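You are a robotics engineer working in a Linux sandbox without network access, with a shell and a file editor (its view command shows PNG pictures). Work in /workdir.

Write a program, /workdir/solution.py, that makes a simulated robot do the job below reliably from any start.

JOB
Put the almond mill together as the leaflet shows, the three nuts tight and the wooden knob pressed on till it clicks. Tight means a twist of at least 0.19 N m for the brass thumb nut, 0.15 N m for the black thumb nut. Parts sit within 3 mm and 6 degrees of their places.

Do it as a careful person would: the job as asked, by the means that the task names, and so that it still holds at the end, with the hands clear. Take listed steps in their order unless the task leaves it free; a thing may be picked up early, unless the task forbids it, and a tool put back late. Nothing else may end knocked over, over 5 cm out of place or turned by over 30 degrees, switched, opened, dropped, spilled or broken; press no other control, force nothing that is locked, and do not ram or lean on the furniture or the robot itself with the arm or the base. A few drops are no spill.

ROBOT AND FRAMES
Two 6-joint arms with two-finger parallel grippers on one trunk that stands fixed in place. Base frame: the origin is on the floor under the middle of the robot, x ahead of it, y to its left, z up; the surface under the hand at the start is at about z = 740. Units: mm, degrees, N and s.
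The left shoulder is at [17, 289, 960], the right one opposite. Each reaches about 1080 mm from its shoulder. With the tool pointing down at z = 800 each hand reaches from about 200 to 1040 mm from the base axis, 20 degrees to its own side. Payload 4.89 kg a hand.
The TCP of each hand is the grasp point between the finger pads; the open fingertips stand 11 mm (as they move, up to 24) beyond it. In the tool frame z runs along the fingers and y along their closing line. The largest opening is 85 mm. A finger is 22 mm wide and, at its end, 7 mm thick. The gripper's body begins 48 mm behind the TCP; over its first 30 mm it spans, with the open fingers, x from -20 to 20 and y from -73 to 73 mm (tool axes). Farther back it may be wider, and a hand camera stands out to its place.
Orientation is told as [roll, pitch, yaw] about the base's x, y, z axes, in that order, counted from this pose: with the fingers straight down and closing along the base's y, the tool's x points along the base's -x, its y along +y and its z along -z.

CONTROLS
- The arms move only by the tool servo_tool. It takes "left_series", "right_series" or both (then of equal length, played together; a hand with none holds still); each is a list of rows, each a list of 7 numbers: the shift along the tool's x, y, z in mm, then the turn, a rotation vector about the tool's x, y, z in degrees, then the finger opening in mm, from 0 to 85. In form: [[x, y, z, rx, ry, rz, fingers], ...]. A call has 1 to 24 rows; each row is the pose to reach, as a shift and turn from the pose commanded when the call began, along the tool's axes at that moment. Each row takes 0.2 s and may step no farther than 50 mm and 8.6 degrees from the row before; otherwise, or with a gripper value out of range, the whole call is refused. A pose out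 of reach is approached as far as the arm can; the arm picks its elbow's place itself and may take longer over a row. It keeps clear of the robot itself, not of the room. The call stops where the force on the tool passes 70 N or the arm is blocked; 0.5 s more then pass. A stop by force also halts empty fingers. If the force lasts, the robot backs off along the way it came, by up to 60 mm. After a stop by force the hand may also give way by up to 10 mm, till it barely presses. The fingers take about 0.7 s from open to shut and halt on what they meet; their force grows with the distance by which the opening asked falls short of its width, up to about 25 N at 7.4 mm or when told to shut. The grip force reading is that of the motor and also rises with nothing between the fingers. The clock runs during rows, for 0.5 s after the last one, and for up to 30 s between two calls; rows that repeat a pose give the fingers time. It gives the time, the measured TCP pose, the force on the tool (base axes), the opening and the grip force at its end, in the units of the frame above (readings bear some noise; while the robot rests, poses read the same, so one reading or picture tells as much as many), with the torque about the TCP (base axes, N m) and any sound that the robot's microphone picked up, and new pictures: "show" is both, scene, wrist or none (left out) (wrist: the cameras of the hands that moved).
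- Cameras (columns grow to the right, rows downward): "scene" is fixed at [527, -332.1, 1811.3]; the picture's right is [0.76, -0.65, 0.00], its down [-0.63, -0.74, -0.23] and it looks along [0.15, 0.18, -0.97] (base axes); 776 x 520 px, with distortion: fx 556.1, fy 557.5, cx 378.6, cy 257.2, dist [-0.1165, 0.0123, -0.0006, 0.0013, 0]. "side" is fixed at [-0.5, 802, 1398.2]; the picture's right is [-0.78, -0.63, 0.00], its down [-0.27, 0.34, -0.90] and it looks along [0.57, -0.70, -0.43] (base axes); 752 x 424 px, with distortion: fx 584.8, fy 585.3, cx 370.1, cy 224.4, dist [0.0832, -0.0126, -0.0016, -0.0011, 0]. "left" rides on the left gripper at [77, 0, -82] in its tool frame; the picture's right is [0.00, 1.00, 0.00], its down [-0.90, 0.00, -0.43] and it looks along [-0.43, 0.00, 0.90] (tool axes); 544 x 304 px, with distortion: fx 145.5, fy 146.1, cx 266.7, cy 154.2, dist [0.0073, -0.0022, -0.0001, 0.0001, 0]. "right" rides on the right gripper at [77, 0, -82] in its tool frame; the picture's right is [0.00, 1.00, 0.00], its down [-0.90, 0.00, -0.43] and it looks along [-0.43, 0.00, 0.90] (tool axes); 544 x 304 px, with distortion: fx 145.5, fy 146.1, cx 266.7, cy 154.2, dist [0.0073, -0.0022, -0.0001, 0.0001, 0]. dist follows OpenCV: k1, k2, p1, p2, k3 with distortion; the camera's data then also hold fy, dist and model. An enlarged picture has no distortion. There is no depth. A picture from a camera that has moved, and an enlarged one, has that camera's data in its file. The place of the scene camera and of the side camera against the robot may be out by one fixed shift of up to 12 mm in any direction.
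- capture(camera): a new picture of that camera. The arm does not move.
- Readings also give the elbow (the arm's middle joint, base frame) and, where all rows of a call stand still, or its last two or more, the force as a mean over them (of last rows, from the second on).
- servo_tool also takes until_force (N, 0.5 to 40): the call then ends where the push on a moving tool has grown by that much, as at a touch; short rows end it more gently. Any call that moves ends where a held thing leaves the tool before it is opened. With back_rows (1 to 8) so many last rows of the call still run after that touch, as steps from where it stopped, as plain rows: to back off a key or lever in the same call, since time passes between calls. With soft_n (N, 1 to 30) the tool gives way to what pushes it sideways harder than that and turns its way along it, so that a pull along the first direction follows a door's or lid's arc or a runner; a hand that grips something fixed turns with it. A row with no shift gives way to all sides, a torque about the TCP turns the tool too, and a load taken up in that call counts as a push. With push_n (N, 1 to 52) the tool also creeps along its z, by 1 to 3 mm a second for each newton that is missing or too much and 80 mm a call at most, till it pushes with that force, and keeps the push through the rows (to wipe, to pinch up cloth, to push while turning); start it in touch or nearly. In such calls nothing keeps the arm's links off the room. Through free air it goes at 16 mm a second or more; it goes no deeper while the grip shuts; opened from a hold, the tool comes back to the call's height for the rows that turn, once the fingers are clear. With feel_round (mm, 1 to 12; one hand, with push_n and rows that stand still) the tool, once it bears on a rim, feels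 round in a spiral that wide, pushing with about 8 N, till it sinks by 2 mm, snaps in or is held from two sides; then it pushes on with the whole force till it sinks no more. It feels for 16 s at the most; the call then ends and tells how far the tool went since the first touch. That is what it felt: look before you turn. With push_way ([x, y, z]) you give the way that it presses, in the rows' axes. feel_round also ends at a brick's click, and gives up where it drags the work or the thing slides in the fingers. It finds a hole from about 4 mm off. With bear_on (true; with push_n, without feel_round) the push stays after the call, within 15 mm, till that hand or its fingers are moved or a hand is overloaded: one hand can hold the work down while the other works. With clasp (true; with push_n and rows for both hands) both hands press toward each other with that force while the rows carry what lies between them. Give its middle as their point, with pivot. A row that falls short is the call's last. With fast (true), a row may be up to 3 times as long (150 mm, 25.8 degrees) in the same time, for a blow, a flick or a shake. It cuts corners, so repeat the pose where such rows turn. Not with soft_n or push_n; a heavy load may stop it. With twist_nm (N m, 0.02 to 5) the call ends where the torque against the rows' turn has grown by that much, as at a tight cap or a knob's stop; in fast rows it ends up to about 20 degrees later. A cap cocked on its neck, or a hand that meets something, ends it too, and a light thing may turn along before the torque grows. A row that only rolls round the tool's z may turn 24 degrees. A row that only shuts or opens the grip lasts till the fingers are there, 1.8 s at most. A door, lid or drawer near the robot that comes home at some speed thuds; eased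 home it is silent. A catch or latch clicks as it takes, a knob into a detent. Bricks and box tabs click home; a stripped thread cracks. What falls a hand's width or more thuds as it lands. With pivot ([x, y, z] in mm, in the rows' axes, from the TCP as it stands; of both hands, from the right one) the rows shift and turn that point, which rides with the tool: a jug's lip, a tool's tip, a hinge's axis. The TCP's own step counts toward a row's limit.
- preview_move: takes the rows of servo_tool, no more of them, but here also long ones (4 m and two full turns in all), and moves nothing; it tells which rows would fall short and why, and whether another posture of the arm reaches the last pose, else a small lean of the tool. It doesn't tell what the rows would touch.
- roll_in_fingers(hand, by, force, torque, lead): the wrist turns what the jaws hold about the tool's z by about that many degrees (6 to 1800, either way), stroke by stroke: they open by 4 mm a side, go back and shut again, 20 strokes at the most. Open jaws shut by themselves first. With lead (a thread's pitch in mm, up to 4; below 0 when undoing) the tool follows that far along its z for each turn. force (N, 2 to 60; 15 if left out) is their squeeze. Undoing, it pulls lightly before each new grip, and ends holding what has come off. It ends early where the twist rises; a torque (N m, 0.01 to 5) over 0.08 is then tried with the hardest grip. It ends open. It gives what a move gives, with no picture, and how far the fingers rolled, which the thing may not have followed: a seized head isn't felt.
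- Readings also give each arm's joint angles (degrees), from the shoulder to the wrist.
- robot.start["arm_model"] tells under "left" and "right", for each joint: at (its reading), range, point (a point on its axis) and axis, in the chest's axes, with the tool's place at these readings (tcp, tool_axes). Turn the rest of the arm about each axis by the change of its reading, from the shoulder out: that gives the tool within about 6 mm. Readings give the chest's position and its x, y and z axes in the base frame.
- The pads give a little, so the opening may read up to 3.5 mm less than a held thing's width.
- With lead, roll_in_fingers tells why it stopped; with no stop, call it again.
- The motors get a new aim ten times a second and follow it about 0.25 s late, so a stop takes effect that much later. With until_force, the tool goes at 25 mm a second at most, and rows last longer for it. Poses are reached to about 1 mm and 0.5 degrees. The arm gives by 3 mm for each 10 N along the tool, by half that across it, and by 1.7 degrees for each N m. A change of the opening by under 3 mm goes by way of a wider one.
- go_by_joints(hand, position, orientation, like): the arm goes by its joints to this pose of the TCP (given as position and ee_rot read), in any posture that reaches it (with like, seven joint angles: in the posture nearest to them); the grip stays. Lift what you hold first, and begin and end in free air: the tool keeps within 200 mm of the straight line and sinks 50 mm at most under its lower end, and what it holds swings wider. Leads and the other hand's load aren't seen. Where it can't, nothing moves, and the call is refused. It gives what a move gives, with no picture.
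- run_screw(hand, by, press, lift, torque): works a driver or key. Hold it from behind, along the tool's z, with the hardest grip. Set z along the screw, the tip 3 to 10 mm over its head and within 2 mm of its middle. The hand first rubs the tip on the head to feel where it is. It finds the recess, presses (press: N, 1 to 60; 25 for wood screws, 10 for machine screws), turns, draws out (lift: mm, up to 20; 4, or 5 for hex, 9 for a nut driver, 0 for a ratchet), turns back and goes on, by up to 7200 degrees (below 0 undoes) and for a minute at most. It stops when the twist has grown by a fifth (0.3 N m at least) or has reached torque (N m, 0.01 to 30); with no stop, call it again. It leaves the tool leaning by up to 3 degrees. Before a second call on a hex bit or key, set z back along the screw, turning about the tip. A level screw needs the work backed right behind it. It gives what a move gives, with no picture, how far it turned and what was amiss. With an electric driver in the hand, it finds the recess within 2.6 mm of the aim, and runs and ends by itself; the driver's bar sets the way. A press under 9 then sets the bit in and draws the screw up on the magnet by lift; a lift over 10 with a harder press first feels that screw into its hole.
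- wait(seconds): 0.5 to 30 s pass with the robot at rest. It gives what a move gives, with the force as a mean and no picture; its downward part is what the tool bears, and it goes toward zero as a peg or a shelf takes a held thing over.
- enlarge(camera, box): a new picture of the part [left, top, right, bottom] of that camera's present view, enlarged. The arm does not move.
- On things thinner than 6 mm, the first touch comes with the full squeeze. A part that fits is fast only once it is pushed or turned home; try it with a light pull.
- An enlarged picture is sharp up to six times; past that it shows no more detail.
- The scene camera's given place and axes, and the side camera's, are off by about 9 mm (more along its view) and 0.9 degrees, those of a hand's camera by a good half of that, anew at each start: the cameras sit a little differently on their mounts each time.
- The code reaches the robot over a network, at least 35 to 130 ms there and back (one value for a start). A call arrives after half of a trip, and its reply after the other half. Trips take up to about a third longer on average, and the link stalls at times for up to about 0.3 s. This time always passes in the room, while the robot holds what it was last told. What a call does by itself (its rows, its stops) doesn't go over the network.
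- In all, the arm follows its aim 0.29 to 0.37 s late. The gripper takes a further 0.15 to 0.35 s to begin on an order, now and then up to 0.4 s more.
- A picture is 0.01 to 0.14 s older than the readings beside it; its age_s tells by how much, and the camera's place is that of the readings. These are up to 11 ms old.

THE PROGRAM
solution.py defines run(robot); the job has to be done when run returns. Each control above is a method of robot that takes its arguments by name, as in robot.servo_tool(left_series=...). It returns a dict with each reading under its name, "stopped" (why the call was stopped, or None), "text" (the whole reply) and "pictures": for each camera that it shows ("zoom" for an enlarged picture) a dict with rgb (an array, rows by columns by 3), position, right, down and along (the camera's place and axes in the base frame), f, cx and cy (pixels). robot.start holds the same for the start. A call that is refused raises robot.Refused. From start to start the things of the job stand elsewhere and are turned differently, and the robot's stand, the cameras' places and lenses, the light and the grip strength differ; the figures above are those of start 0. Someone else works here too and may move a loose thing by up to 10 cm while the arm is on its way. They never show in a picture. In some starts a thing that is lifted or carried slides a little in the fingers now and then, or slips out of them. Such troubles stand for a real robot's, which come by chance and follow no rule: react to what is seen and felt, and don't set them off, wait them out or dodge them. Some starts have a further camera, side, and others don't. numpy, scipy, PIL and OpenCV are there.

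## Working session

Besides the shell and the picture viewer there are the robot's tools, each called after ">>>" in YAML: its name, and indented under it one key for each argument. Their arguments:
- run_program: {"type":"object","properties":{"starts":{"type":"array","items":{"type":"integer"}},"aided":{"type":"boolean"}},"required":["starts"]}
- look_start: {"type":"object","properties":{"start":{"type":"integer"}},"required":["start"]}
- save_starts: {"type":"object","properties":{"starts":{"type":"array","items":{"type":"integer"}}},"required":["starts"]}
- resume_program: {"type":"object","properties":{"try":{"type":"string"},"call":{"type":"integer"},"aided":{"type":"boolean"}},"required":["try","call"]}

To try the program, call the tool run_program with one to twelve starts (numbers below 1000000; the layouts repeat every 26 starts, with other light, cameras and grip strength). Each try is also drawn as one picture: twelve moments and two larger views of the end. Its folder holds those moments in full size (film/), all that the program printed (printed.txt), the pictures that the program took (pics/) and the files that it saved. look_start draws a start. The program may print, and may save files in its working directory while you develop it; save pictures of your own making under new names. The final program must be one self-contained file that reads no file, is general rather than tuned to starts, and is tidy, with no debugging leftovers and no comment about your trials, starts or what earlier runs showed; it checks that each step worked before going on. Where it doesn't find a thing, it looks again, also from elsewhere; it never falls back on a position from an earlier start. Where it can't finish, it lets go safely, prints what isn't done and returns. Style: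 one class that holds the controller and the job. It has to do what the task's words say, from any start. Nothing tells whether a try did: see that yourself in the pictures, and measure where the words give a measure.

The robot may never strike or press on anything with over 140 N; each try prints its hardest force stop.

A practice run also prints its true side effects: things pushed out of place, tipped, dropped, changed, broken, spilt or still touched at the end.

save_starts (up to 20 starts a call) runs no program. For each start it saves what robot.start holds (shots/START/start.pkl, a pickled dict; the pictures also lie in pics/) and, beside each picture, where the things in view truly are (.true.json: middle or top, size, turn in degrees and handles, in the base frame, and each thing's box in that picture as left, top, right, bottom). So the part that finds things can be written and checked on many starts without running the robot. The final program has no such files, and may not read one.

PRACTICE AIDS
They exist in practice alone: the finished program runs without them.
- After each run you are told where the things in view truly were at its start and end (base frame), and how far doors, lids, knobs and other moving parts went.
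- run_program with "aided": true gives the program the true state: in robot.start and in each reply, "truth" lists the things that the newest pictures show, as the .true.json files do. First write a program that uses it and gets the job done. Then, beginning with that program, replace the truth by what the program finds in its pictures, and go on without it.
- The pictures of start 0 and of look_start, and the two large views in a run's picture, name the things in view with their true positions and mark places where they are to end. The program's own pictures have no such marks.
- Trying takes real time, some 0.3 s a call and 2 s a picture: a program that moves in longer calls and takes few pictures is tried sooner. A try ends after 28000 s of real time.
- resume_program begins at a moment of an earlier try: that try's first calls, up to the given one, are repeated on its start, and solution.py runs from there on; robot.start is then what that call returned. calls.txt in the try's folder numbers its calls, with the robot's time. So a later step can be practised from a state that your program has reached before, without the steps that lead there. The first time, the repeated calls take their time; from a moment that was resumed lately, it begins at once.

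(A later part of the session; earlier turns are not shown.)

```bash
cd /workdir/dev; cat src/c_vision.py src/d_survey.py
```

```text
# ---------------------------------------------------------------- pictures

RAY = np.cumsum(np.linspace(0.4, 6, 100))[:, None]


def make_view(picture, camera=None):
    """A picture with its camera's pose, its tones for edge finding and its field of edge directions."""
    if camera is None:
        camera = shift(*picture["position"])
        camera[:3, :3] = Rotation.from_matrix(np.c_[picture["right"], picture["down"], picture["along"]]).as_matrix()
    rgb = np.asarray(picture["rgb"], np.float32)
    tone = cv2.GaussianBlur(16 * np.sqrt(rgb + 12), (0, 0), 0.8)
    dx, dy = (cv2.Sobel(tone, -1, *order, scale=0.25) for order in ((1, 0), (0, 1)))
    energy = (dx * dx + dy * dy).sum(-1) + 1e-6
    field = np.dstack([(dx * dx - dy * dy).sum(-1), 2 * (dx * dy).sum(-1)])
    field /= (np.sqrt(energy) * (np.sqrt(energy) + 15))[..., None]
    return Rec(rgb=rgb, tone=tone, field=field, camera=camera, f=float(picture["f"]), covers=[],
               centre=np.array([picture["cx"], picture["cy"]], float), size=np.array(rgb.shape[1::-1]))


def project(view, points):
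    """Pixels of points that are given in the camera's frame."""
    return view.f * points[..., :2] / np.maximum(points[..., 2:], 1.0) + view.centre


def sample(image, pixels, border=cv2.BORDER_REPLICATE):
    flat = pixels.reshape(pixels.shape[0], -1, 2).astype(np.float32)
    got = cv2.remap(image, flat, None, cv2.INTER_LINEAR, borderMode=border)
    return got.reshape(pixels.shape[:-1] + image.shape[2:])


def hidden(view, points, covers):
    """Which points lie behind one of the covers, each a (shape, pose, margin)."""
    way = view.camera[:3, 3] - points
    rays = points + np.minimum(RAY, length(way) - 40)[..., None] * unit(way)
    behind = np.zeros(len(points), bool)
    for form, at, margin in covers:
        near = ~behind & (length(np.cross(apply(at, form.middle) - points, unit(way))) < form.radius + margin)
        if near.any():
            behind[near] = inside(form, apply(inv(at), rays[:, near]), margin).any(0)
    return behind


def edges_seen(view, kind, at, covers=()):
    """The samples of a part's edges that should show in the picture when it stands at this pose."""
    eye = apply(inv(at), view.camera[:3, 3])
    p, t, out = (np.vstack(v) for v in zip(kind.creases, *flanks(kind.form, eye, kind.step)))
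    keep = ~hidden(view, apply(at, p + 0.2 * out), [(kind.form, at, 0.0), *view.covers, *covers])
    keep &= length(np.cross(t, unit(eye - p))) > 0.25
    edges = Rec(points=p[keep], tangents=t[keep])
    pixels = edge_pixels(view, edges, at)[0]
    keep = np.all((pixels > 2) & (pixels < view.size - 3), axis=1)
    return Rec(points=edges.points[keep], tangents=edges.tangents[keep])


def edge_pixels(view, edges, at):
    """Pixels and directions of the edge samples, for one pose or a stack of them."""
    seen_at = inv(view.camera) @ at
    pixels = project(view, apply(seen_at, edges.points))
    return pixels, unit(project(view, apply(seen_at, edges.points + 0.1 * edges.tangents)) - pixels)


def search(view, edges, poses, shifts, step):
    """The pose and shift (step mm apart) that lay the edges best on the picture's, with their score."""
    if len(edges.points) < 10:
        return poses[0], 0.0
    middle = apply(poses[0], edges.points.mean(0))
    eye = inv(view.camera)
    blur = 0.5 * step * view.f / apply(eye, middle)[2]
    field = cv2.GaussianBlur(view.field, (0, 0), max(blur, 0.5)) * max(1.0, blur / 2) ** 0.5
    few = slice(None, None, len(edges.points) // 300 + 1)
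    edges = Rec(points=edges.points[few], tangents=edges.tangents[few])
    best = poses[0], -1.0
    for at in poses:
        tx, ty = edge_pixels(view, edges, at)[1].T
        pixels = project(view, apply(eye @ at, edges.points) + (shifts @ eye[:3, :3].T)[:, None])
        got = sample(field, pixels, cv2.BORDER_CONSTANT)
        score = (got[..., 0] @ (ty * ty - tx * tx) - got[..., 1] @ (2 * tx * ty)) / len(tx)
        if score.max() > best[1]:
            best = shift(*shifts[score.argmax()]) @ at, score.max()
    return best


def nearest_edges(view, pixels, along, reach):
    """For each sample, the offset along its normal of the likeliest edge within reach pixels, and its weight."""
    offsets = span(reach + 2, 0.5)
    line = pixels[:, None] + offsets[:, None] * (along[:, ::-1] * [-1, 1])[:, None]
    tone = sum(sample(view.tone, line + k * along[:, None]) for k in (-1.5, 0, 1.5)) / 3
    c = length(tone[:, 4:] - tone[:, :-4])
    before, here, after, offsets = c[:, :-2], c[:, 1:-1], c[:, 2:], offsets[3:-3]
    peak = (here >= before) & (here > after) & (here > 3.5)
    best = np.arange(len(c)), (peak * here / (here + 25) * np.exp(-1.4 * (offsets / reach) ** 2)).argmax(1)
    fine = 0.25 * (before - after)[best] / np.minimum((before - 2 * here + after)[best], -1e-6)
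    return offsets[best[1]] + np.clip(fine, -0.5, 0.5), (peak * here / (here + 12))[best]


def refine(view, edges, placed, sigma, reaches=(6, 4, 2.5, 2, 2)):
    """Fits x, known to be zero within sigma, so that the edges at the pose placed(x) meet the picture's."""
    sigma = np.maximum(np.array(sigma, float), 1e-3)
    x = np.zeros(len(sigma))
    if len(edges.points) < 10:
        return Rec(x=x, pose=placed(x), support=0.0, count=0)
    for reach in reaches:
        pixels, along = edge_pixels(view, edges, placed(x))
        offset, weight = nearest_edges(view, pixels, along, reach)
        moved = edge_pixels(view, edges, np.array([placed(x + 0.01 * d) for d in np.eye(len(x))]))[0] - pixels
        slopes = (moved * along[:, ::-1] * [-1, 1]).sum(-1).T / 0.01
        step = np.zeros(len(x))
        for _ in range(8):
            w = 0.25 * weight / (1 + ((offset - slopes @ step) / (0.3 * reach)) ** 2) ** 2
            step = np.linalg.solve(slopes.T @ (w[:, None] * slopes) + np.diag(sigma ** -2),
                                   slopes.T @ (w * offset) - x / sigma ** 2)
        x = x + step
    met = (weight > 0.3) & (abs(offset - slopes @ step) < 1.3)
    return Rec(x=x, pose=placed(x), support=met.mean(), count=len(met))


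# ---------------------------------------------------------------- the bench from above

MAP_GRAIN = 0.8
STRAIGHT_DOWN = pose(yaw=-90, roll=180)


def make_map(views, lo, hi, level):
    """Joins views from one place into one that looks straight down on the plane z = level, between two corners."""
    def lens(f, centre):
        return np.array([[f, 0, centre[0]], [0, f, centre[1]], [0, 0, 1]])

    eye = views[0].camera[:3, 3]
    f, centre = (eye[2] - level) / MAP_GRAIN, (np.array(hi) - eye[:2])[::-1] / MAP_GRAIN
    size = tuple(int(n) for n in (np.array(hi) - lo)[::-1] / MAP_GRAIN)
    rgb, known = np.zeros((*size[::-1], 3), np.float32), np.zeros(size[::-1], bool)
    for view in views:
        warp = lens(view.f, view.centre) @ (inv(view.camera) @ STRAIGHT_DOWN)[:3, :3] @ np.linalg.inv(lens(f, centre))
        tile = cv2.warpPerspective(np.dstack([view.rgb, np.ones_like(view.rgb[..., 0])]), warp, size,
                                   flags=cv2.INTER_LINEAR | cv2.WARP_INVERSE_MAP)
        covered = tile[..., 3] > 0.999
        rgb[covered], known = tile[covered, :3], known | covered
    chart = make_view(dict(rgb=rgb, f=f, cx=centre[0], cy=centre[1]), shift(*eye) @ STRAIGHT_DOWN)
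    chart.level, chart.known = level, known
    return chart


def on_level(chart, pixels):
    """The points of the bench under these pixels of a map."""
    offsets = (np.asarray(pixels, float) - chart.centre) * MAP_GRAIN
    return apply(chart.camera, np.insert(offsets, 2, chart.f * MAP_GRAIN, axis=-1))


def outline(view, points):
    """The corners of the convex outline of these points in the view."""
    return cv2.convexHull(project(view, apply(inv(view.camera), points)).astype(np.float32))[:, 0]


def fill(image, corners, value, rim=0):
    corners = np.rint(np.clip(corners, -9000, 9000)).astype(np.int32)
    cv2.fillConvexPoly(image, corners, value)
    if rim:
        cv2.polylines(image, [corners], True, value, int(2 * rim))
    return image


def crop(view, lo, hi):
    lo = np.clip(lo, 0, view.size - 2).astype(int)
    hi = np.clip(hi, lo + 2, view.size).astype(int)
    cut = {name: image[lo[1]:hi[1], lo[0]:hi[0]] for name, image in vars(view).items()
           if isinstance(image, np.ndarray) and image.shape[:2] == view.rgb.shape[:2]}
    return Rec(**{**vars(view), **cut, "centre": view.centre - lo, "size": hi - lo})


def mark_wood(chart):
    """Gives the map each pixel's tint against the wood near it, the bench's outline, and `marks`:
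    1 where something lies on the bench, -1 on bare wood, 0 elsewhere."""
    def spread(image):
        small = cv2.GaussianBlur(cv2.resize(image, None, fx=0.1, fy=0.1, interpolation=cv2.INTER_AREA), (0, 0), 4)
        return cv2.resize(small, tuple(int(n) for n in chart.size))

    red, green, blue = np.moveaxis(np.log(cv2.GaussianBlur(chart.rgb, (0, 0), 1.2) + 6), -1, 0)
    tint = np.dstack([red - green, blue - green, green])
    wood = (abs(tint - [0.2, -0.3, 5]) < [0.17, 0.17, 0.7]).all(-1)
    usual = np.median(tint[wood][::50], axis=0) if wood.any() else np.zeros(3, np.float32)
    weight = (abs(tint - usual) < [0.06, 0.07, 0.4]).all(-1).astype(np.float32)
    chart.tint = tint - (spread(tint * weight[..., None]) + 0.02 * usual) / (spread(weight)[..., None] + 0.02)
    wood = (length(chart.tint[..., :2]) < 0.065) & (abs(chart.tint[..., 2] + 0.1) < 0.4)
    wood = cv2.morphologyEx(wood.astype(np.uint8), cv2.MORPH_OPEN, np.ones((5, 5)))
    borders = cv2.findContours(wood, cv2.RETR_EXTERNAL, cv2.CHAIN_APPROX_SIMPLE)[0]
    largest = max(borders, key=cv2.contourArea, default=np.zeros((3, 1, 2), np.int32))
    chart.bench = cv2.convexHull(largest)[:, 0]
    on_bench = fill(np.zeros_like(wood), chart.bench, 1) & chart.known
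    chart.marks = cv2.erode(on_bench, np.ones((13, 13))) * (1 - 2 * wood.astype(np.float32))


def wall_pose(chart, heading):
    """The pose, with x pointing into it, of the wall that bounds the bench on the side toward heading."""
    def side(angle):
        along = apply(spin(-angle), corners)
        far = along[:, 0].max()
        return np.ptp(along[along[:, 0] > far - 4, 1]) - abs(angle - heading), angle, far

    corners = on_level(chart, chart.bench)
    _, angle, far = max(side(angle) for angle in heading + span(5, 0.25))
    return spin(angle) @ shift(far, 0, chart.level)


def blobs(chart):
    """The outlines of what lies on the bench and is not yet accounted for, the largest first."""
    marked = cv2.morphologyEx((chart.marks > 0).astype(np.uint8), cv2.MORPH_OPEN, np.ones((5, 5)))
    borders = cv2.findContours(marked, cv2.RETR_EXTERNAL, cv2.CHAIN_APPROX_SIMPLE)[0]
    return sorted((b[:, 0] for b in borders if cv2.contourArea(b) * MAP_GRAIN ** 2 > 140),
                  key=cv2.contourArea, reverse=True)


def best_cover(chart, kind, at):
    """Shifts the part to where its outline holds most marks and has most wood round it. Returns worth and pose."""
    corners = outline(chart, apply(at, kind.form.skin)) / 3
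    corner = np.floor(corners.min(0)) - 4
    blank = np.zeros((np.ceil(corners.max(0) - corner).astype(int) + 4)[::-1], np.float32)
    inner = fill(blank.copy(), corners - corner, 1)
    ring = fill(blank, corners - corner, 1, 3) - inner
    pad = np.array(inner.shape) // 2
    marks = np.pad(cv2.blur(chart.marks, (3, 3))[::3, ::3], np.c_[pad + 1, pad + 1])
    _, worth, _, where = cv2.minMaxLoc(cv2.matchTemplate(marks, inner / inner.sum() - ring / ring.sum() / 2, cv2.TM_CCORR))
    right, down = 3 * MAP_GRAIN * (where - corner - pad[::-1] - 1) * (1 - kind.form.middle[2] / (chart.f * MAP_GRAIN))
    return worth, shift(-down, -right) @ at


def turned(kind, at, angle):
    """The pose turned on the bench about the part's middle."""
    middle = apply(at, kind.form.middle)
    return shift(*middle) @ spin(angle) @ shift(*-middle) @ at


def looks_round(kind, at):
    return kind.turns is None and abs(at[2, 2]) > 0.99


def lay_on(chart, kind, at, turn, covers=()):
    """The pose near this one at which the part's edges meet the map's best, and their score."""
    corners = outline(chart, apply(at, kind.form.skin))
    view = crop(chart, corners.min(0) - 25, corners.max(0) + 25)
    turn_step = np.degrees(1.0 / kind.form.radius)
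    for reach, turn, step in ((9, turn, 1.5), (1.5, min(turn, 2 * turn_step), 0.5)):
        poses = [turned(kind, at, angle) for angle in span(turn, turn_step * step)]
        edges = edges_seen(view, kind, at, [(form, at @ seat, 1.0) for form, seat in covers])
        at, score = search(view, edges, poses, lattice(span(reach, step), span(reach, step), [0]), step)
    return at, score


def colour_miss(kind, tint):
    return length((kind.tints - tint[..., None, :]) / [0.16, 0.2, 0.7]).min(-1)


def recognise(chart, blob, kind, covers):
    """The likeliest pose of a part of this kind among the marks of the blob, with its worth."""
    view = crop(chart, blob.min(0) - 20, blob.max(0) + 20)
    view.marks = np.where(cv2.drawContours(np.zeros(view.marks.shape), [blob - np.rint(chart.centre - view.centre).astype(int)],
                                           0, 1, -1), 1, np.minimum(view.marks, 0)).astype(np.float32)
    best = Rec(worth=0.0)
    like = ((colour_miss(kind, view.tint[::3, ::3]) < 1) & (view.marks[::3, ::3] > 0)).sum() * (3 * MAP_GRAIN) ** 2
    if like < 0.12 * np.prod(np.sort(kind.form.hi - kind.form.lo)[:2]):
        return best
    for rest in kind.rests:
        if best.worth > SURE_WORTH and rest[2, 2] > -0.99:
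            continue
        middle = shift(*on_level(chart, blob.mean(0)) - apply(rest, kind.form.middle) * [1, 1, 0]) @ rest
        whole = 15 if looks_round(kind, rest) else (kind.turns if abs(rest[2, 2]) > 0.99 else 360)
        guesses = [best_cover(view, kind, turned(kind, middle, angle)) for angle in np.arange(0, whole, 15 if whole <= 90 else 10)]
        guesses.sort(key=lambda guess: -guess[0])
        for cover, at in guesses[:6 if whole == 90 else 3]:
            if cover < max(0.7, guesses[0][0] - 0.2):
                break
            at, score = lay_on(chart, kind, at, 0 if whole == 15 else 7, covers)
            within = fill(np.zeros(view.marks.shape), outline(view, apply(at, kind.form.skin)), 1) > 0
            miss = colour_miss(kind, np.median(view.tint[within], axis=0)) if within.any() else 9
            worth = score + 0.3 * (cover - 1.2) - 0.12 * miss ** 2 - 0.04 * (rest is not kind.rests[0])
            if worth > best.worth:
                best = Rec(kind=kind, pose=at, worth=worth, score=score, cover=cover, miss=miss)
    return best


def strike_out(chart, form, at, rim=4.0):
    """Takes the marks of a known shape off the map."""
    for solid in form.solids:
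        area = fill(np.zeros(chart.marks.shape, np.uint8), outline(chart, apply(at, skin(solid, 8))), 1, rim / MAP_GRAIN)
        chart.marks[(area > 0) & (chart.marks > 0)] = 0


def find_leaflet(chart):
    at = pose((900, -130, chart.level))
    corners = outline(chart, lattice((600, 1300), (-550, 300), [chart.level]))
    view = crop(chart, corners.min(0), corners.max(0))
    for _ in range(3):
        at = best_cover(view, LEAFLET, at)[1]
    return lay_on(chart, LEAFLET, at, 6)


SURE_WORTH, LEAST_WORTH = 0.42, 0.2


def find_parts(chart, wanted, built):
    """Finds parts of the wanted kinds on the map, the surest first. `built` lists what the body carries."""
    found, wanted, tried = [], list(wanted), {}
    while wanted:
        sightings = []
        for blob, kind in product(blobs(chart), {id(kind): kind for kind in wanted}.values()):
            key = blob.tobytes(), kind.name
            if key not in tried:
                tried[key] = recognise(chart, blob, kind, built if kind is BODY else ())
            sightings.append(tried[key])
        sightings = [s for s in sightings if s.worth > LEAST_WORTH]
        if not sightings:
            break
        new = [max(sightings, key=lambda s: s.worth + s.kind.form.radius / 400)]
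        if new[0].kind is BLOCK and any(kind is SPINDLE for kind in wanted):
            holes = [new[0].pose @ shift(x, 0, 5) for x in BLOCK_HOLES]
            at, score = max((lay_on(chart, SPINDLE, at, 0, [(BLOCK.form, inv(at) @ new[0].pose)]) for at in holes),
                            key=lambda fit: fit[1])
            if score > 0.16:
                new.append(Rec(kind=SPINDLE, pose=at, worth=score))
        for sighting in new:
            for form, seat in [(sighting.kind.form, shift()), *(built if sighting.kind is BODY else ())]:
                strike_out(chart, form, sighting.pose @ seat)
            wanted.pop([kind is sighting.kind for kind in wanted].index(True))
        found += new
    return found
```

```bash
cd /workdir/dev; cat src/e_ctrl.py
```

```text
# ---------------------------------------------------------------- the job

ROW_SHIFT, ROW_TURN, ROW_ROLL, ROWS_A_CALL = 45.0, 8.0, 23.5, 20
TABLE_HEIGHT = 740.0
MOST_TILT = 61.0
UP = np.array([0.0, 0.0, 1.0])
PITCH, STROKE = 1.0, 320.0
BRASS_TORQUE, BLACK_TORQUE = 0.27, 0.23


class Trouble(Exception):
    """A step did not go as it should."""


def make_thing(kind, at, margin=3.0):
    """Something in the room. `seat` is its pose on the mill body, `held` its pose in a hand."""
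    return Rec(kind=kind, pose=at, margin=margin, seat=None, held=None, gripped=None)


def fixture(solids, at, margin):
    return make_thing(Rec(name="fixture", form=shape(solids, grain=500)), at, margin)


def crowding(gaps):
    """What it costs to come this near to things; infinite where they would be touched."""
    return np.inf if gaps.min() < 0 else np.sum(np.clip(1 - gaps / 12, 0, 1) ** 2)


def cheapest(choices, cost, complaint):
    least, choice = min(((cost(c), c) for c in choices), key=lambda pair: pair[0], default=(np.inf, None))
    if least == np.inf:
        raise Trouble(complaint)
    return choice


class MillJob:
    """Controls both arms and does the leaflet's steps."""

    def __init__(self, robot):
        self.robot = robot
        self.readings = dict(robot.start)
        self.lens = {name: Rec(f=p["f"], centre=np.array([p["cx"], p["cy"]]), size=np.array(p["rgb"].shape[1::-1]))
                     for name, p in robot.start["pictures"].items()}
        self.base = {hand: np.add(robot.start["chest position"], robot.start["arm_model"][hand]["point"][0])
                     for hand in SIDES}
        self.opening = dict.fromkeys(SIDES, FULL_OPENING)
        self.mount = dict.fromkeys(SIDES, CAMERA_MOUNT)
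        self.load = dict.fromkeys(SIDES)
        self.free_force = dict.fromkeys(SIDES)
        self.table = fixture([box(-500, 2500, -2000, 2000, -500, 0)], shift(z=TABLE_HEIGHT), 0.3)
        self.fixtures = []
        self.things = []
        self.body = None

    # ------------------------------------------------------------ readings and plain moves

    def call(self, control, **arguments):
        reply = getattr(self.robot, control)(**arguments)
        self.readings.update(reply)
        for hand, thing in self.load.items():
            if thing:
                thing.pose = self.tool(hand) @ thing.held
        return reply

    def tool(self, hand):
        roll, pitch, yaw = self.readings[hand + "_ee_rot"]
        return pose(self.readings[hand + "_position"], yaw, pitch, roll) @ DOWN

    def width(self, hand):
        return self.readings[hand + "_width"]

    def force(self, hand):
        return np.array(self.readings[hand + "_contact_force"], float)

    def table_height(self):
        return self.table.pose[2, 3]

    def posture(self, hand, tools):
        return arm_posture(SIDES[hand], self.base[hand], np.array(tools))

    def play(self, hand, poses, **options):
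        """Moves the tool through the poses, a row each, and returns the last reply."""
        for first in range(0, len(poses), ROWS_A_CALL):
            part_way = poses[first:first + ROWS_A_CALL]
            rows = [[*untwist(inv(self.tool(hand)) @ p).tolist(), self.opening[hand]] for p in part_way]
            reply = self.call("servo_tool", **{hand + "_series": rows}, **options)
            self.check_load(hand)
            if reply["stopped"] or options:
                break
            if length(untwist(inv(self.tool(hand)) @ part_way[-1])) > 12:
                raise Trouble(f"the {hand} arm fell short")
        if reply["stopped"] and not options:
            raise Trouble(f"the {hand} arm was stopped: {reply['stopped']}")
        return reply

    def check_load(self, hand):
        thing = self.load[hand]
        if thing and self.width(hand) < 0.45 * thing.gripped:
            self.load[hand] = thing.held = None
            raise Trouble(f"the {thing.kind.name} left the fingers")

    def between(self, hand, corners, step=ROW_SHIFT):
        """Poses along straight lines through the corners, spinning the way that the last joint allows."""
        arm = self.posture(hand, corners)
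        states = []
        for corner, about in zip(corners, arm.heading + arm.roll):
            z = corner[:3, 2]
            lean = unit(np.cross([0, 0, -1], z)) * np.degrees(np.arccos(np.clip(-z[2], -1, 1)))
            turn = bearing((inv(twist([0, 0, 0, *lean])) @ corner @ DOWN)[:3, 0])
            states.append(np.r_[corner[:3, 3], lean, about + wrap(turn - about)])
        poses = []
        for a, b in zip(states, states[1:]):
            d = b - a
            n = int(max(length(d[:3]) / step, (length(d[3:6]) + abs(d[6])) / ROW_TURN)) + 1
            poses += [twist(s) @ spin(s[6]) @ DOWN for s in a + np.arange(1, n + 1)[:, None] / n * d]
        return poses

    def line(self, hand, goal, step=ROW_SHIFT, **options):
        return self.play(hand, self.between(hand, [self.tool(hand), goal], step), **options)

    def touch(self, hand, goal, force=5.0, step=10.0):
        """Goes straight toward the goal and tells whether something was met on the way."""
        return bool(self.line(hand, goal, step, until_force=force)["stopped"])

    def roll(self, hand, angle, feed=0.0, **options):
        """Turns the tool about its own axis, moving it along that by feed mm."""
        n = int(abs(angle) / ROW_ROLL) + 1
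        rows = [[0, 0, float(feed * k / n), 0, 0, float(angle * k / n), self.opening[hand]] for k in range(1, n + 1)]
        return self.call("servo_tool", **{hand + "_series": rows}, **options)

    def set_fingers(self, hand, opening):
        self.opening[hand] = float(opening)
        self.call("servo_tool", **{hand + "_series": [[0, 0, 0, 0, 0, 0, float(opening)]]})

    # ------------------------------------------------------------ keeping clear

    def gaps(self, hand, tools, opening, load=None, ignore=(), beside=None):
        """The room left to each solid nearby and to the joints' ends, over all these tool poses.

        `beside` is the other hand's pose. Left out, that hand counts as parked unless it holds something.
        """
        tools = np.array(tools)
        arm = self.posture(hand, tools)
        if arm.room.min() < 0:
            return arm.room
        own = gripper(round(opening)).skin
        if load:
            own = np.vstack([own, apply(load.held, load.kind.form.skin)])
        points = np.vstack([apply(tools, own).reshape(-1, 3), arm.balls.reshape(-1, 3)])
        radii = np.r_[np.zeros(len(tools) * len(own)), np.tile(arm.radii, len(tools))]
        other = self.other(hand)
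        if beside is None:
            beside = self.tool(other) if self.load[other] else self.rest(other)
        other_arm = self.posture(other, [beside])
        found = [*arm.room, np.min(cdist(points[-radii.nonzero()[0].size:], other_arm.balls[0])
                                   - radii[radii > 0, None] - other_arm.radii) - 10]
        other_hand = make_thing(Rec(form=gripper(round(self.width(other)))), beside, 1.0)
        lo, hi = (points - radii[:, None]).min(0), (points + radii[:, None]).max(0)
        for thing in [self.table, other_hand, *self.fixtures, *self.things]:
            form = thing.kind.form
            middle = apply(thing.pose, form.middle)
            reach = form.radius + thing.margin + 20
            if thing is load or any(thing is t for t in ignore) or length(np.clip(middle, lo, hi) - middle) > reach:
                continue
            near = cdist(middle[None], points)[0] - radii < reach
            if near.any():
                local = apply(inv(thing.pose), points[near])
                hollow = np.max([-gap(hole, local) for hole in form.holes[:1]], axis=0, initial=-np.inf)
                found += [np.min(np.maximum(gap(solid, local), hollow) - radii[near]) - thing.margin
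                          for solid in form.solids]
        return np.array(found)

    @staticmethod
    def other(hand):
        return "left" if hand == "right" else "right"

    def travel(self, hand, goal, opening=None):
        """Goes to the goal by the lowest and shortest of some ways that keeps clear of everything."""
        start, load = self.tool(hand), self.load[hand]
        openings = {self.width(hand), self.width(hand) if opening is None else opening}

        def room(poses):
            return min(self.gaps(hand, poses, w, load, beside=self.tool(self.other(hand))).min() for w in openings)

        def on_the_way(share, height, pull):
            corner = (start if share < 0.5 else goal).copy()
            corner[:3, 3] += (share - round(share)) * (goal - start)[:3, 3]
            corner[2, 3] = height
            corner[0, 3] -= pull * min(1.0, max(corner[0, 3] - 400, 0) / 300)
            return corner

        top = max(start[2, 3], goal[2, 3])
        ways = [[start, goal]]
        for rise, pull, inset in product((0, 40, 90, 160, 240), (0, 160), (0.25, 0)):
            ways.append([start, on_the_way(inset, top + rise, pull), on_the_way(1 - inset, top + rise, pull), goal])
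        at_ends = min(room([start]), room([goal]))
        best = None, min(0.0, at_ends - 0.5)
        for way in ways:
            left = room(self.between(hand, way, 18.0))
            if left > best[1]:
                best = way, left
            if left > min(14.0, at_ends - 1):
                break
        if best[0] is None:
            raise Trouble(f"no clear way for the {hand} arm")
        if opening is not None:
            self.opening[hand] = float(opening)
        self.play(hand, self.between(hand, best[0]))

    @staticmethod
    def rest(hand):
        return pointing((270, 290 * SIDES[hand], 1060), 0)

    def park(self, hand):
        """Moves an empty hand out of the way."""
        if not self.load[hand] and length((self.tool(hand) - self.rest(hand))[:3, 3]) > 20:
            self.travel(hand, self.rest(hand))

    # ------------------------------------------------------------ close looks

    def look(self, hand, points, margin):
        """An enlarged view from the hand's camera of these points and margin mm round them."""
        lens, camera = self.lens[hand], self.tool(hand) @ self.mount[hand]
        seen = apply(inv(camera), points)
        pixels = project(lens, seen)
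        lo, hi = pixels.min(0), pixels.max(0)
        share = np.clip(np.max((hi - lo + 2 * margin * lens.f / max(seen[:, 2].mean(), 30)) / lens.size), 1 / 6, 1)
        half = share * lens.size / 2
        middle = np.clip((lo + hi) / 2, half, lens.size - half)
        reply = self.call("enlarge", camera=hand, box=[*(middle - half).tolist(), *(middle + half).tolist()])
        view = make_view(reply["pictures"]["zoom"], camera)
        view.covers = [(gripper(round(self.width(h))), self.tool(h), 1.5) for h in SIDES]
        return view

    def look_at(self, hand, thing, margin):
        return self.look(hand, apply(thing.pose, thing.kind.form.skin), margin)

    def edges(self, view, thing, at):
        covers = [(t.kind.form, t.pose, 0.6) for t in self.things if t is not thing]
        return edges_seen(view, thing.kind, at, covers)

    def fit_on_level(self, view, thing, reach, turn, at=None):
        """Where the thing is in the view, within reach mm and turn degrees of where it was thought to be."""
        at = thing.pose if at is None else at
        turn_step = np.degrees(1.0 / thing.kind.form.radius)
        for reach, turn, step in ((reach, turn, max(1.0, reach / 16)), (2.0, min(turn, 2 * turn_step), 0.5)):
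            turns = [nudged(at, [0, 0, 0, 0, 0, a]) for a in span(turn, turn_step * step)]
            edges = self.edges(view, thing, at)
            at, score = search(view, edges, turns, lattice(span(reach, step), span(reach, step), [0]), step)
        fit = refine(view, edges, lambda x: nudged(at, [*x[:3], 0, 0, x[3]]), [2, 2, 0.15, 3], (3, 2.5, 2))
        fit.score = score
        return fit

    def find_mill(self, hand):
        """Looks at the mill, as far as it is built, and follows it if it has shifted a little."""
        built = [t for t in self.things if t.seat is not None]
        view = self.look(hand, np.vstack([apply(t.pose, t.kind.form.skin) for t in built]), 0)
        each = [(t.seat, self.edges(view, t, t.pose)) for t in built]
        edges = Rec(points=np.vstack([apply(seat, e.points) for seat, e in each]),
                    tangents=np.vstack([e.tangents @ seat[:3, :3].T for seat, e in each]))
        at = self.body.pose
        fit = refine(view, edges, lambda x: nudged(at, [*x[:2], 0, 0, 0, x[2]]), [0.2, 0.2, 0.1], (3, 2, 2))
        if fit.support < 0.55:
            turns = [nudged(at, [0, 0, 0, 0, 0, a]) for a in span(4, 0.7)]
            at = search(view, edges, turns, lattice(span(8, 0.8), span(8, 0.8), [0]), 0.8)[0]
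            wider = refine(view, edges, lambda x: nudged(at, [*x[:2], 0, 0, 0, x[2]]), [1, 1, 1], (3, 2, 2))
            fit = wider if wider.support > fit.support + 0.08 else fit
        if fit.support < 0.4:
            raise Trouble("the mill is not where it was")
        self.move_body(fit.pose)

    def move_body(self, at):
        for thing in self.things:
            if thing.seat is not None:
                thing.pose = at @ thing.seat

    def views_round_body(self, hand):
        target = apply(self.body.pose, [0, 0, 60])
        heading = self.posture(hand, [pointing(target, 0)]).heading[0]
        for turn, least_tilt in ((-110, 0), (-30, 35), (35, 0), (110, 25)):
            for tilt, height in product(range(least_tilt, 50, 10), (175, 215)):
                spot = pointing(target, heading, tilt) @ spin(turn) @ shift(-35, 0, -height)
                if self.gaps(hand, [spot], FULL_OPENING).min() > 10:
                    self.travel(hand, spot, FULL_OPENING)
                    yield self.tool(hand), self.look_at(hand, self.body, 18)
                    break

    def calibrate(self, hand):
        """Finds how the hand's camera sits on its mount, and the body's pose, from views all round the body."""
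        def misses(x):
            at = nudged(self.body.pose, [*x[6:9], 0, 0, x[9]]) @ middle
            each = [untwist(inv(at) @ tool @ CAMERA_MOUNT @ twist(x[:6]) @ s @ middle) / [0.2, 0.2, 0.4, 0.2, 0.2, 0.1]
                    for tool, s in seen]
            return np.concatenate([*each, x[:6] / [5, 5, 8, 0.6, 0.6, 0.6], [(at[2, 3] - 60 - TABLE_HEIGHT) / 0.3]])

        views, middle = list(self.views_round_body(hand)), shift(z=60)
        for rough in (True, False, False):
            seen = []
            for tool, view in views:
                view.camera, at = tool @ self.mount[hand], self.body.pose
                if rough:
                    at = self.fit_on_level(view, self.body, 24, 4).pose
                    shifts = lattice(span(7.5, 1.5), span(7.5, 1.5), span(12, 1.5))
                    at = search(view, self.edges(view, self.body, at), [at], shifts, 1.5)[0]
                fit = refine(view, self.edges(view, self.body, at), lambda x: at @ twist(x), [5, 5, 8, 1, 1, 1])
                if fit.support > 0.5:
                    seen.append((tool, inv(view.camera) @ fit.pose))
            if len(seen) < 3:
                raise Trouble(f"the {hand} camera does not see the body well")
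            found = least_squares(misses, np.zeros(10), loss="soft_l1", f_scale=2)
            self.mount[hand] = CAMERA_MOUNT @ twist(found.x[:6])
            self.move_body(nudged(self.body.pose, [*found.x[6:9], 0, 0, found.x[9]]))
        if np.sqrt(np.mean(found.fun ** 2)) > 3:
            raise Trouble(f"the {hand} camera's views of the body disagree")
        self.table.pose[2, 3] = self.body.pose[2, 3]
        return found.x, found.fun

    # ------------------------------------------------------------ taking hold

    def grips(self, thing):
        """The ways to hold a thing as it lies, each as the tool's pose in the thing's frame."""
        kind, tip = thing.kind, finger_tip(thing.kind.width)
        band = np.array([[kind.grip_x or 0, 0, z] for z in np.linspace(*kind.band, 9)])
        shifts = lattice(span(10, 1), [0], np.arange(-24, 16, 0.5))
        corners = shifts[:, None] + [[-11, 0, tip], [11, 0, tip]]
        found = []
        for around, tilt in product(range(0, 360, 15 if kind.grip_x is None else 180), range(-165, 181, 15)):
            grip = pointing(band.mean(0), around, tilt) @ shift(z=-tip)
            tool = thing.pose @ grip
            if tool[2, 2] > -np.cos(np.radians(MOST_TILT)) or abs(tool[2, 1]) > 0.14:
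                continue
            on_pad = apply(inv(grip), band) - shifts[:, None]
            inset = np.minimum(11 - abs(on_pad[..., 0]), np.minimum(tip - on_pad[..., 2], on_pad[..., 2] - tip + 37))
            cover = np.clip(inset + 0.5, 0, 3.5).mean(1) / 3.5 - 0.004 * length(shifts)
            cover[apply(tool, corners)[..., 2].min(1) < self.table_height() + 1.3] = 0
            if abs(tilt) <= 90:
                cover[apply(grip, corners)[..., 2].min(1) < kind.floor] = 0
            if cover.max() > 0.15:
                found.append(Rec(at=grip @ shift(*shifts[cover.argmax()]),
                                 cost=np.degrees(np.arccos(min(-tool[2, 2], 1))) / 18 + 1 - cover.max()))
        return sorted(found, key=lambda g: g.cost)

    def hover_height(self, thing, tool):
        """How far to raise the tool from its grip for the fingers to be well above the thing."""
        top = apply(thing.pose, thing.kind.form.skin)[:, 2].max()
        return top + 30 - apply(tool, gripper(round(thing.kind.width)).skin)[:, 2].min()

    @staticmethod
    def open_for(thing, play=12.0):
        return min(FULL_OPENING, thing.kind.width + play)

    def pick_cost(self, hand, thing, grip):
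        tool = thing.pose @ grip
        if self.posture(hand, [tool]).room.min() < 0:
            return np.inf
        stroke = [raised(tool, h) for h in np.linspace(0, self.hover_height(thing, tool), 3)]
        return crowding(self.gaps(hand, stroke, self.open_for(thing)))

    def plan(self, thing, goals, place_cost, hands=SIDES):
        """The best hand, grip and goal among those with which the thing can be both taken and placed."""
        best, known = Rec(cost=np.inf), {}
        for grip, hand in product(self.grips(thing), hands):
            if grip.cost + 2.5 > best.cost:
                break
            rolls = self.posture(hand, [self.tool(hand), thing.pose @ grip.at, *(g @ grip.at for g in goals)]).roll
            taking = grip.cost + self.pick_cost(hand, thing, grip.at) + abs(rolls[1] - rolls[0]) / 300
            taking += length(thing.pose[:2, 3] - self.tool(hand)[:2, 3]) / 1500
            for goal, roll in zip(goals, rolls[2:]) if taking < best.cost else ():
                key = hand, *np.rint((goal @ grip.at)[:3] * [20, 20, 20, 0.5]).ravel()
                if key not in known:
                    known[key] = place_cost(hand, goal, grip.at)
                cost = taking + known[key] + abs(roll - rolls[1]) / 300
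                if cost < best.cost:
                    best = Rec(cost=cost, hand=hand, grip=grip.at, goal=goal)
        return best if best.cost < np.inf else None

    def lowering_cost(self, thing, lift, upright=False):
        """A place_cost for bringing the thing straight down from lift mm above its goal."""
        def cost(hand, goal, grip):
            tool = goal @ grip
            if tool[2, 2] > -np.cos(np.radians(3 if upright else MOST_TILT)):
                return np.inf
            if self.posture(hand, [tool]).room.min() < 0:
                return np.inf
            stroke = [raised(tool, h) for h in np.linspace(0, lift, int(lift / 30) + 2)]
            return crowding(self.gaps(hand, stroke, self.open_for(thing, 6), ignore=[thing]))
        return cost

    def take(self, thing, plan):
        """Looks at the thing from just above, grips it and lifts it. False if it lies otherwise than planned for."""
        hand, kind = plan.hand, thing.kind
        self.park(self.other(hand))
        planned = thing.pose @ plan.grip
        height = self.hover_height(thing, planned)
        self.travel(hand, raised(planned, height), self.open_for(thing))
        self.find_loose(hand, thing)
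        if abs(untwist(inv(planned) @ thing.pose @ plan.grip)).max() > 6:
            return False
        self.close_on(hand, thing, thing.pose @ plan.grip, height * UP, kind.width)
        thing.seat = None
        self.line(hand, raised(self.tool(hand), 35), 15)
        self.check_hold(hand)
        return True

    def close_on(self, hand, thing, tool, back, width):
        """Comes up to the tool pose from back, and shuts the fingers on the thing where it is this wide."""
        opening = self.opening[hand]
        self.line(hand, shift(*back - 25 * unit(back)) @ tool)
        met = self.touch(hand, tool, 8)
        if not met:
            self.set_fingers(hand, 0)
        if met or not -4.5 < self.width(hand) - width < 2.5:
            self.set_fingers(hand, opening)
            self.line(hand, shift(*back) @ tool)
            raise Trouble(f"the fingers did not get hold of the {thing.kind.name}")
        off = untwist(inv(self.tool(hand)) @ tool) * [1, 0, 1, 0, 1, 0]
        thing.held, thing.gripped, self.load[hand] = twist(off) @ inv(tool) @ thing.pose, width, thing

    def find_loose(self, hand, thing):
        kind = thing.kind
        turn = 0 if kind.turns is None else 45 if kind.turns == 90 else 6
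        fit = self.fit_on_level(self.look_at(hand, thing, 14), thing, 12, turn)
        if fit.support < 0.4:
            raise Trouble(f"the {kind.name} is not where it was")
        thing.pose = fit.pose

    def check_hold(self, hand):
        """Looks at how the load sits between the pads."""
        thing = self.load[hand]
        view, tool = self.look_at(hand, thing, 6), self.tool(hand)
        at = thing.pose
        fit = refine(view, self.edges(view, thing, at),
                     lambda x: tool @ twist([*x[:3], 0, x[3], 0]) @ thing.held @ spin(x[4]),
                     [1, 0.1, 0.3, 0.7, 3 if thing.kind.turns == 90 else 0.2])
        thing.pose, thing.held = fit.pose, inv(tool) @ fit.pose
        return fit

    def let_go(self, hand, lift):
        thing, self.load[hand] = self.load[hand], None
        thing.held = None
        self.set_fingers(hand, min(thing.gripped + 7, FULL_OPENING))
        if lift:
            self.line(hand, raised(self.tool(hand), lift), 30)
```

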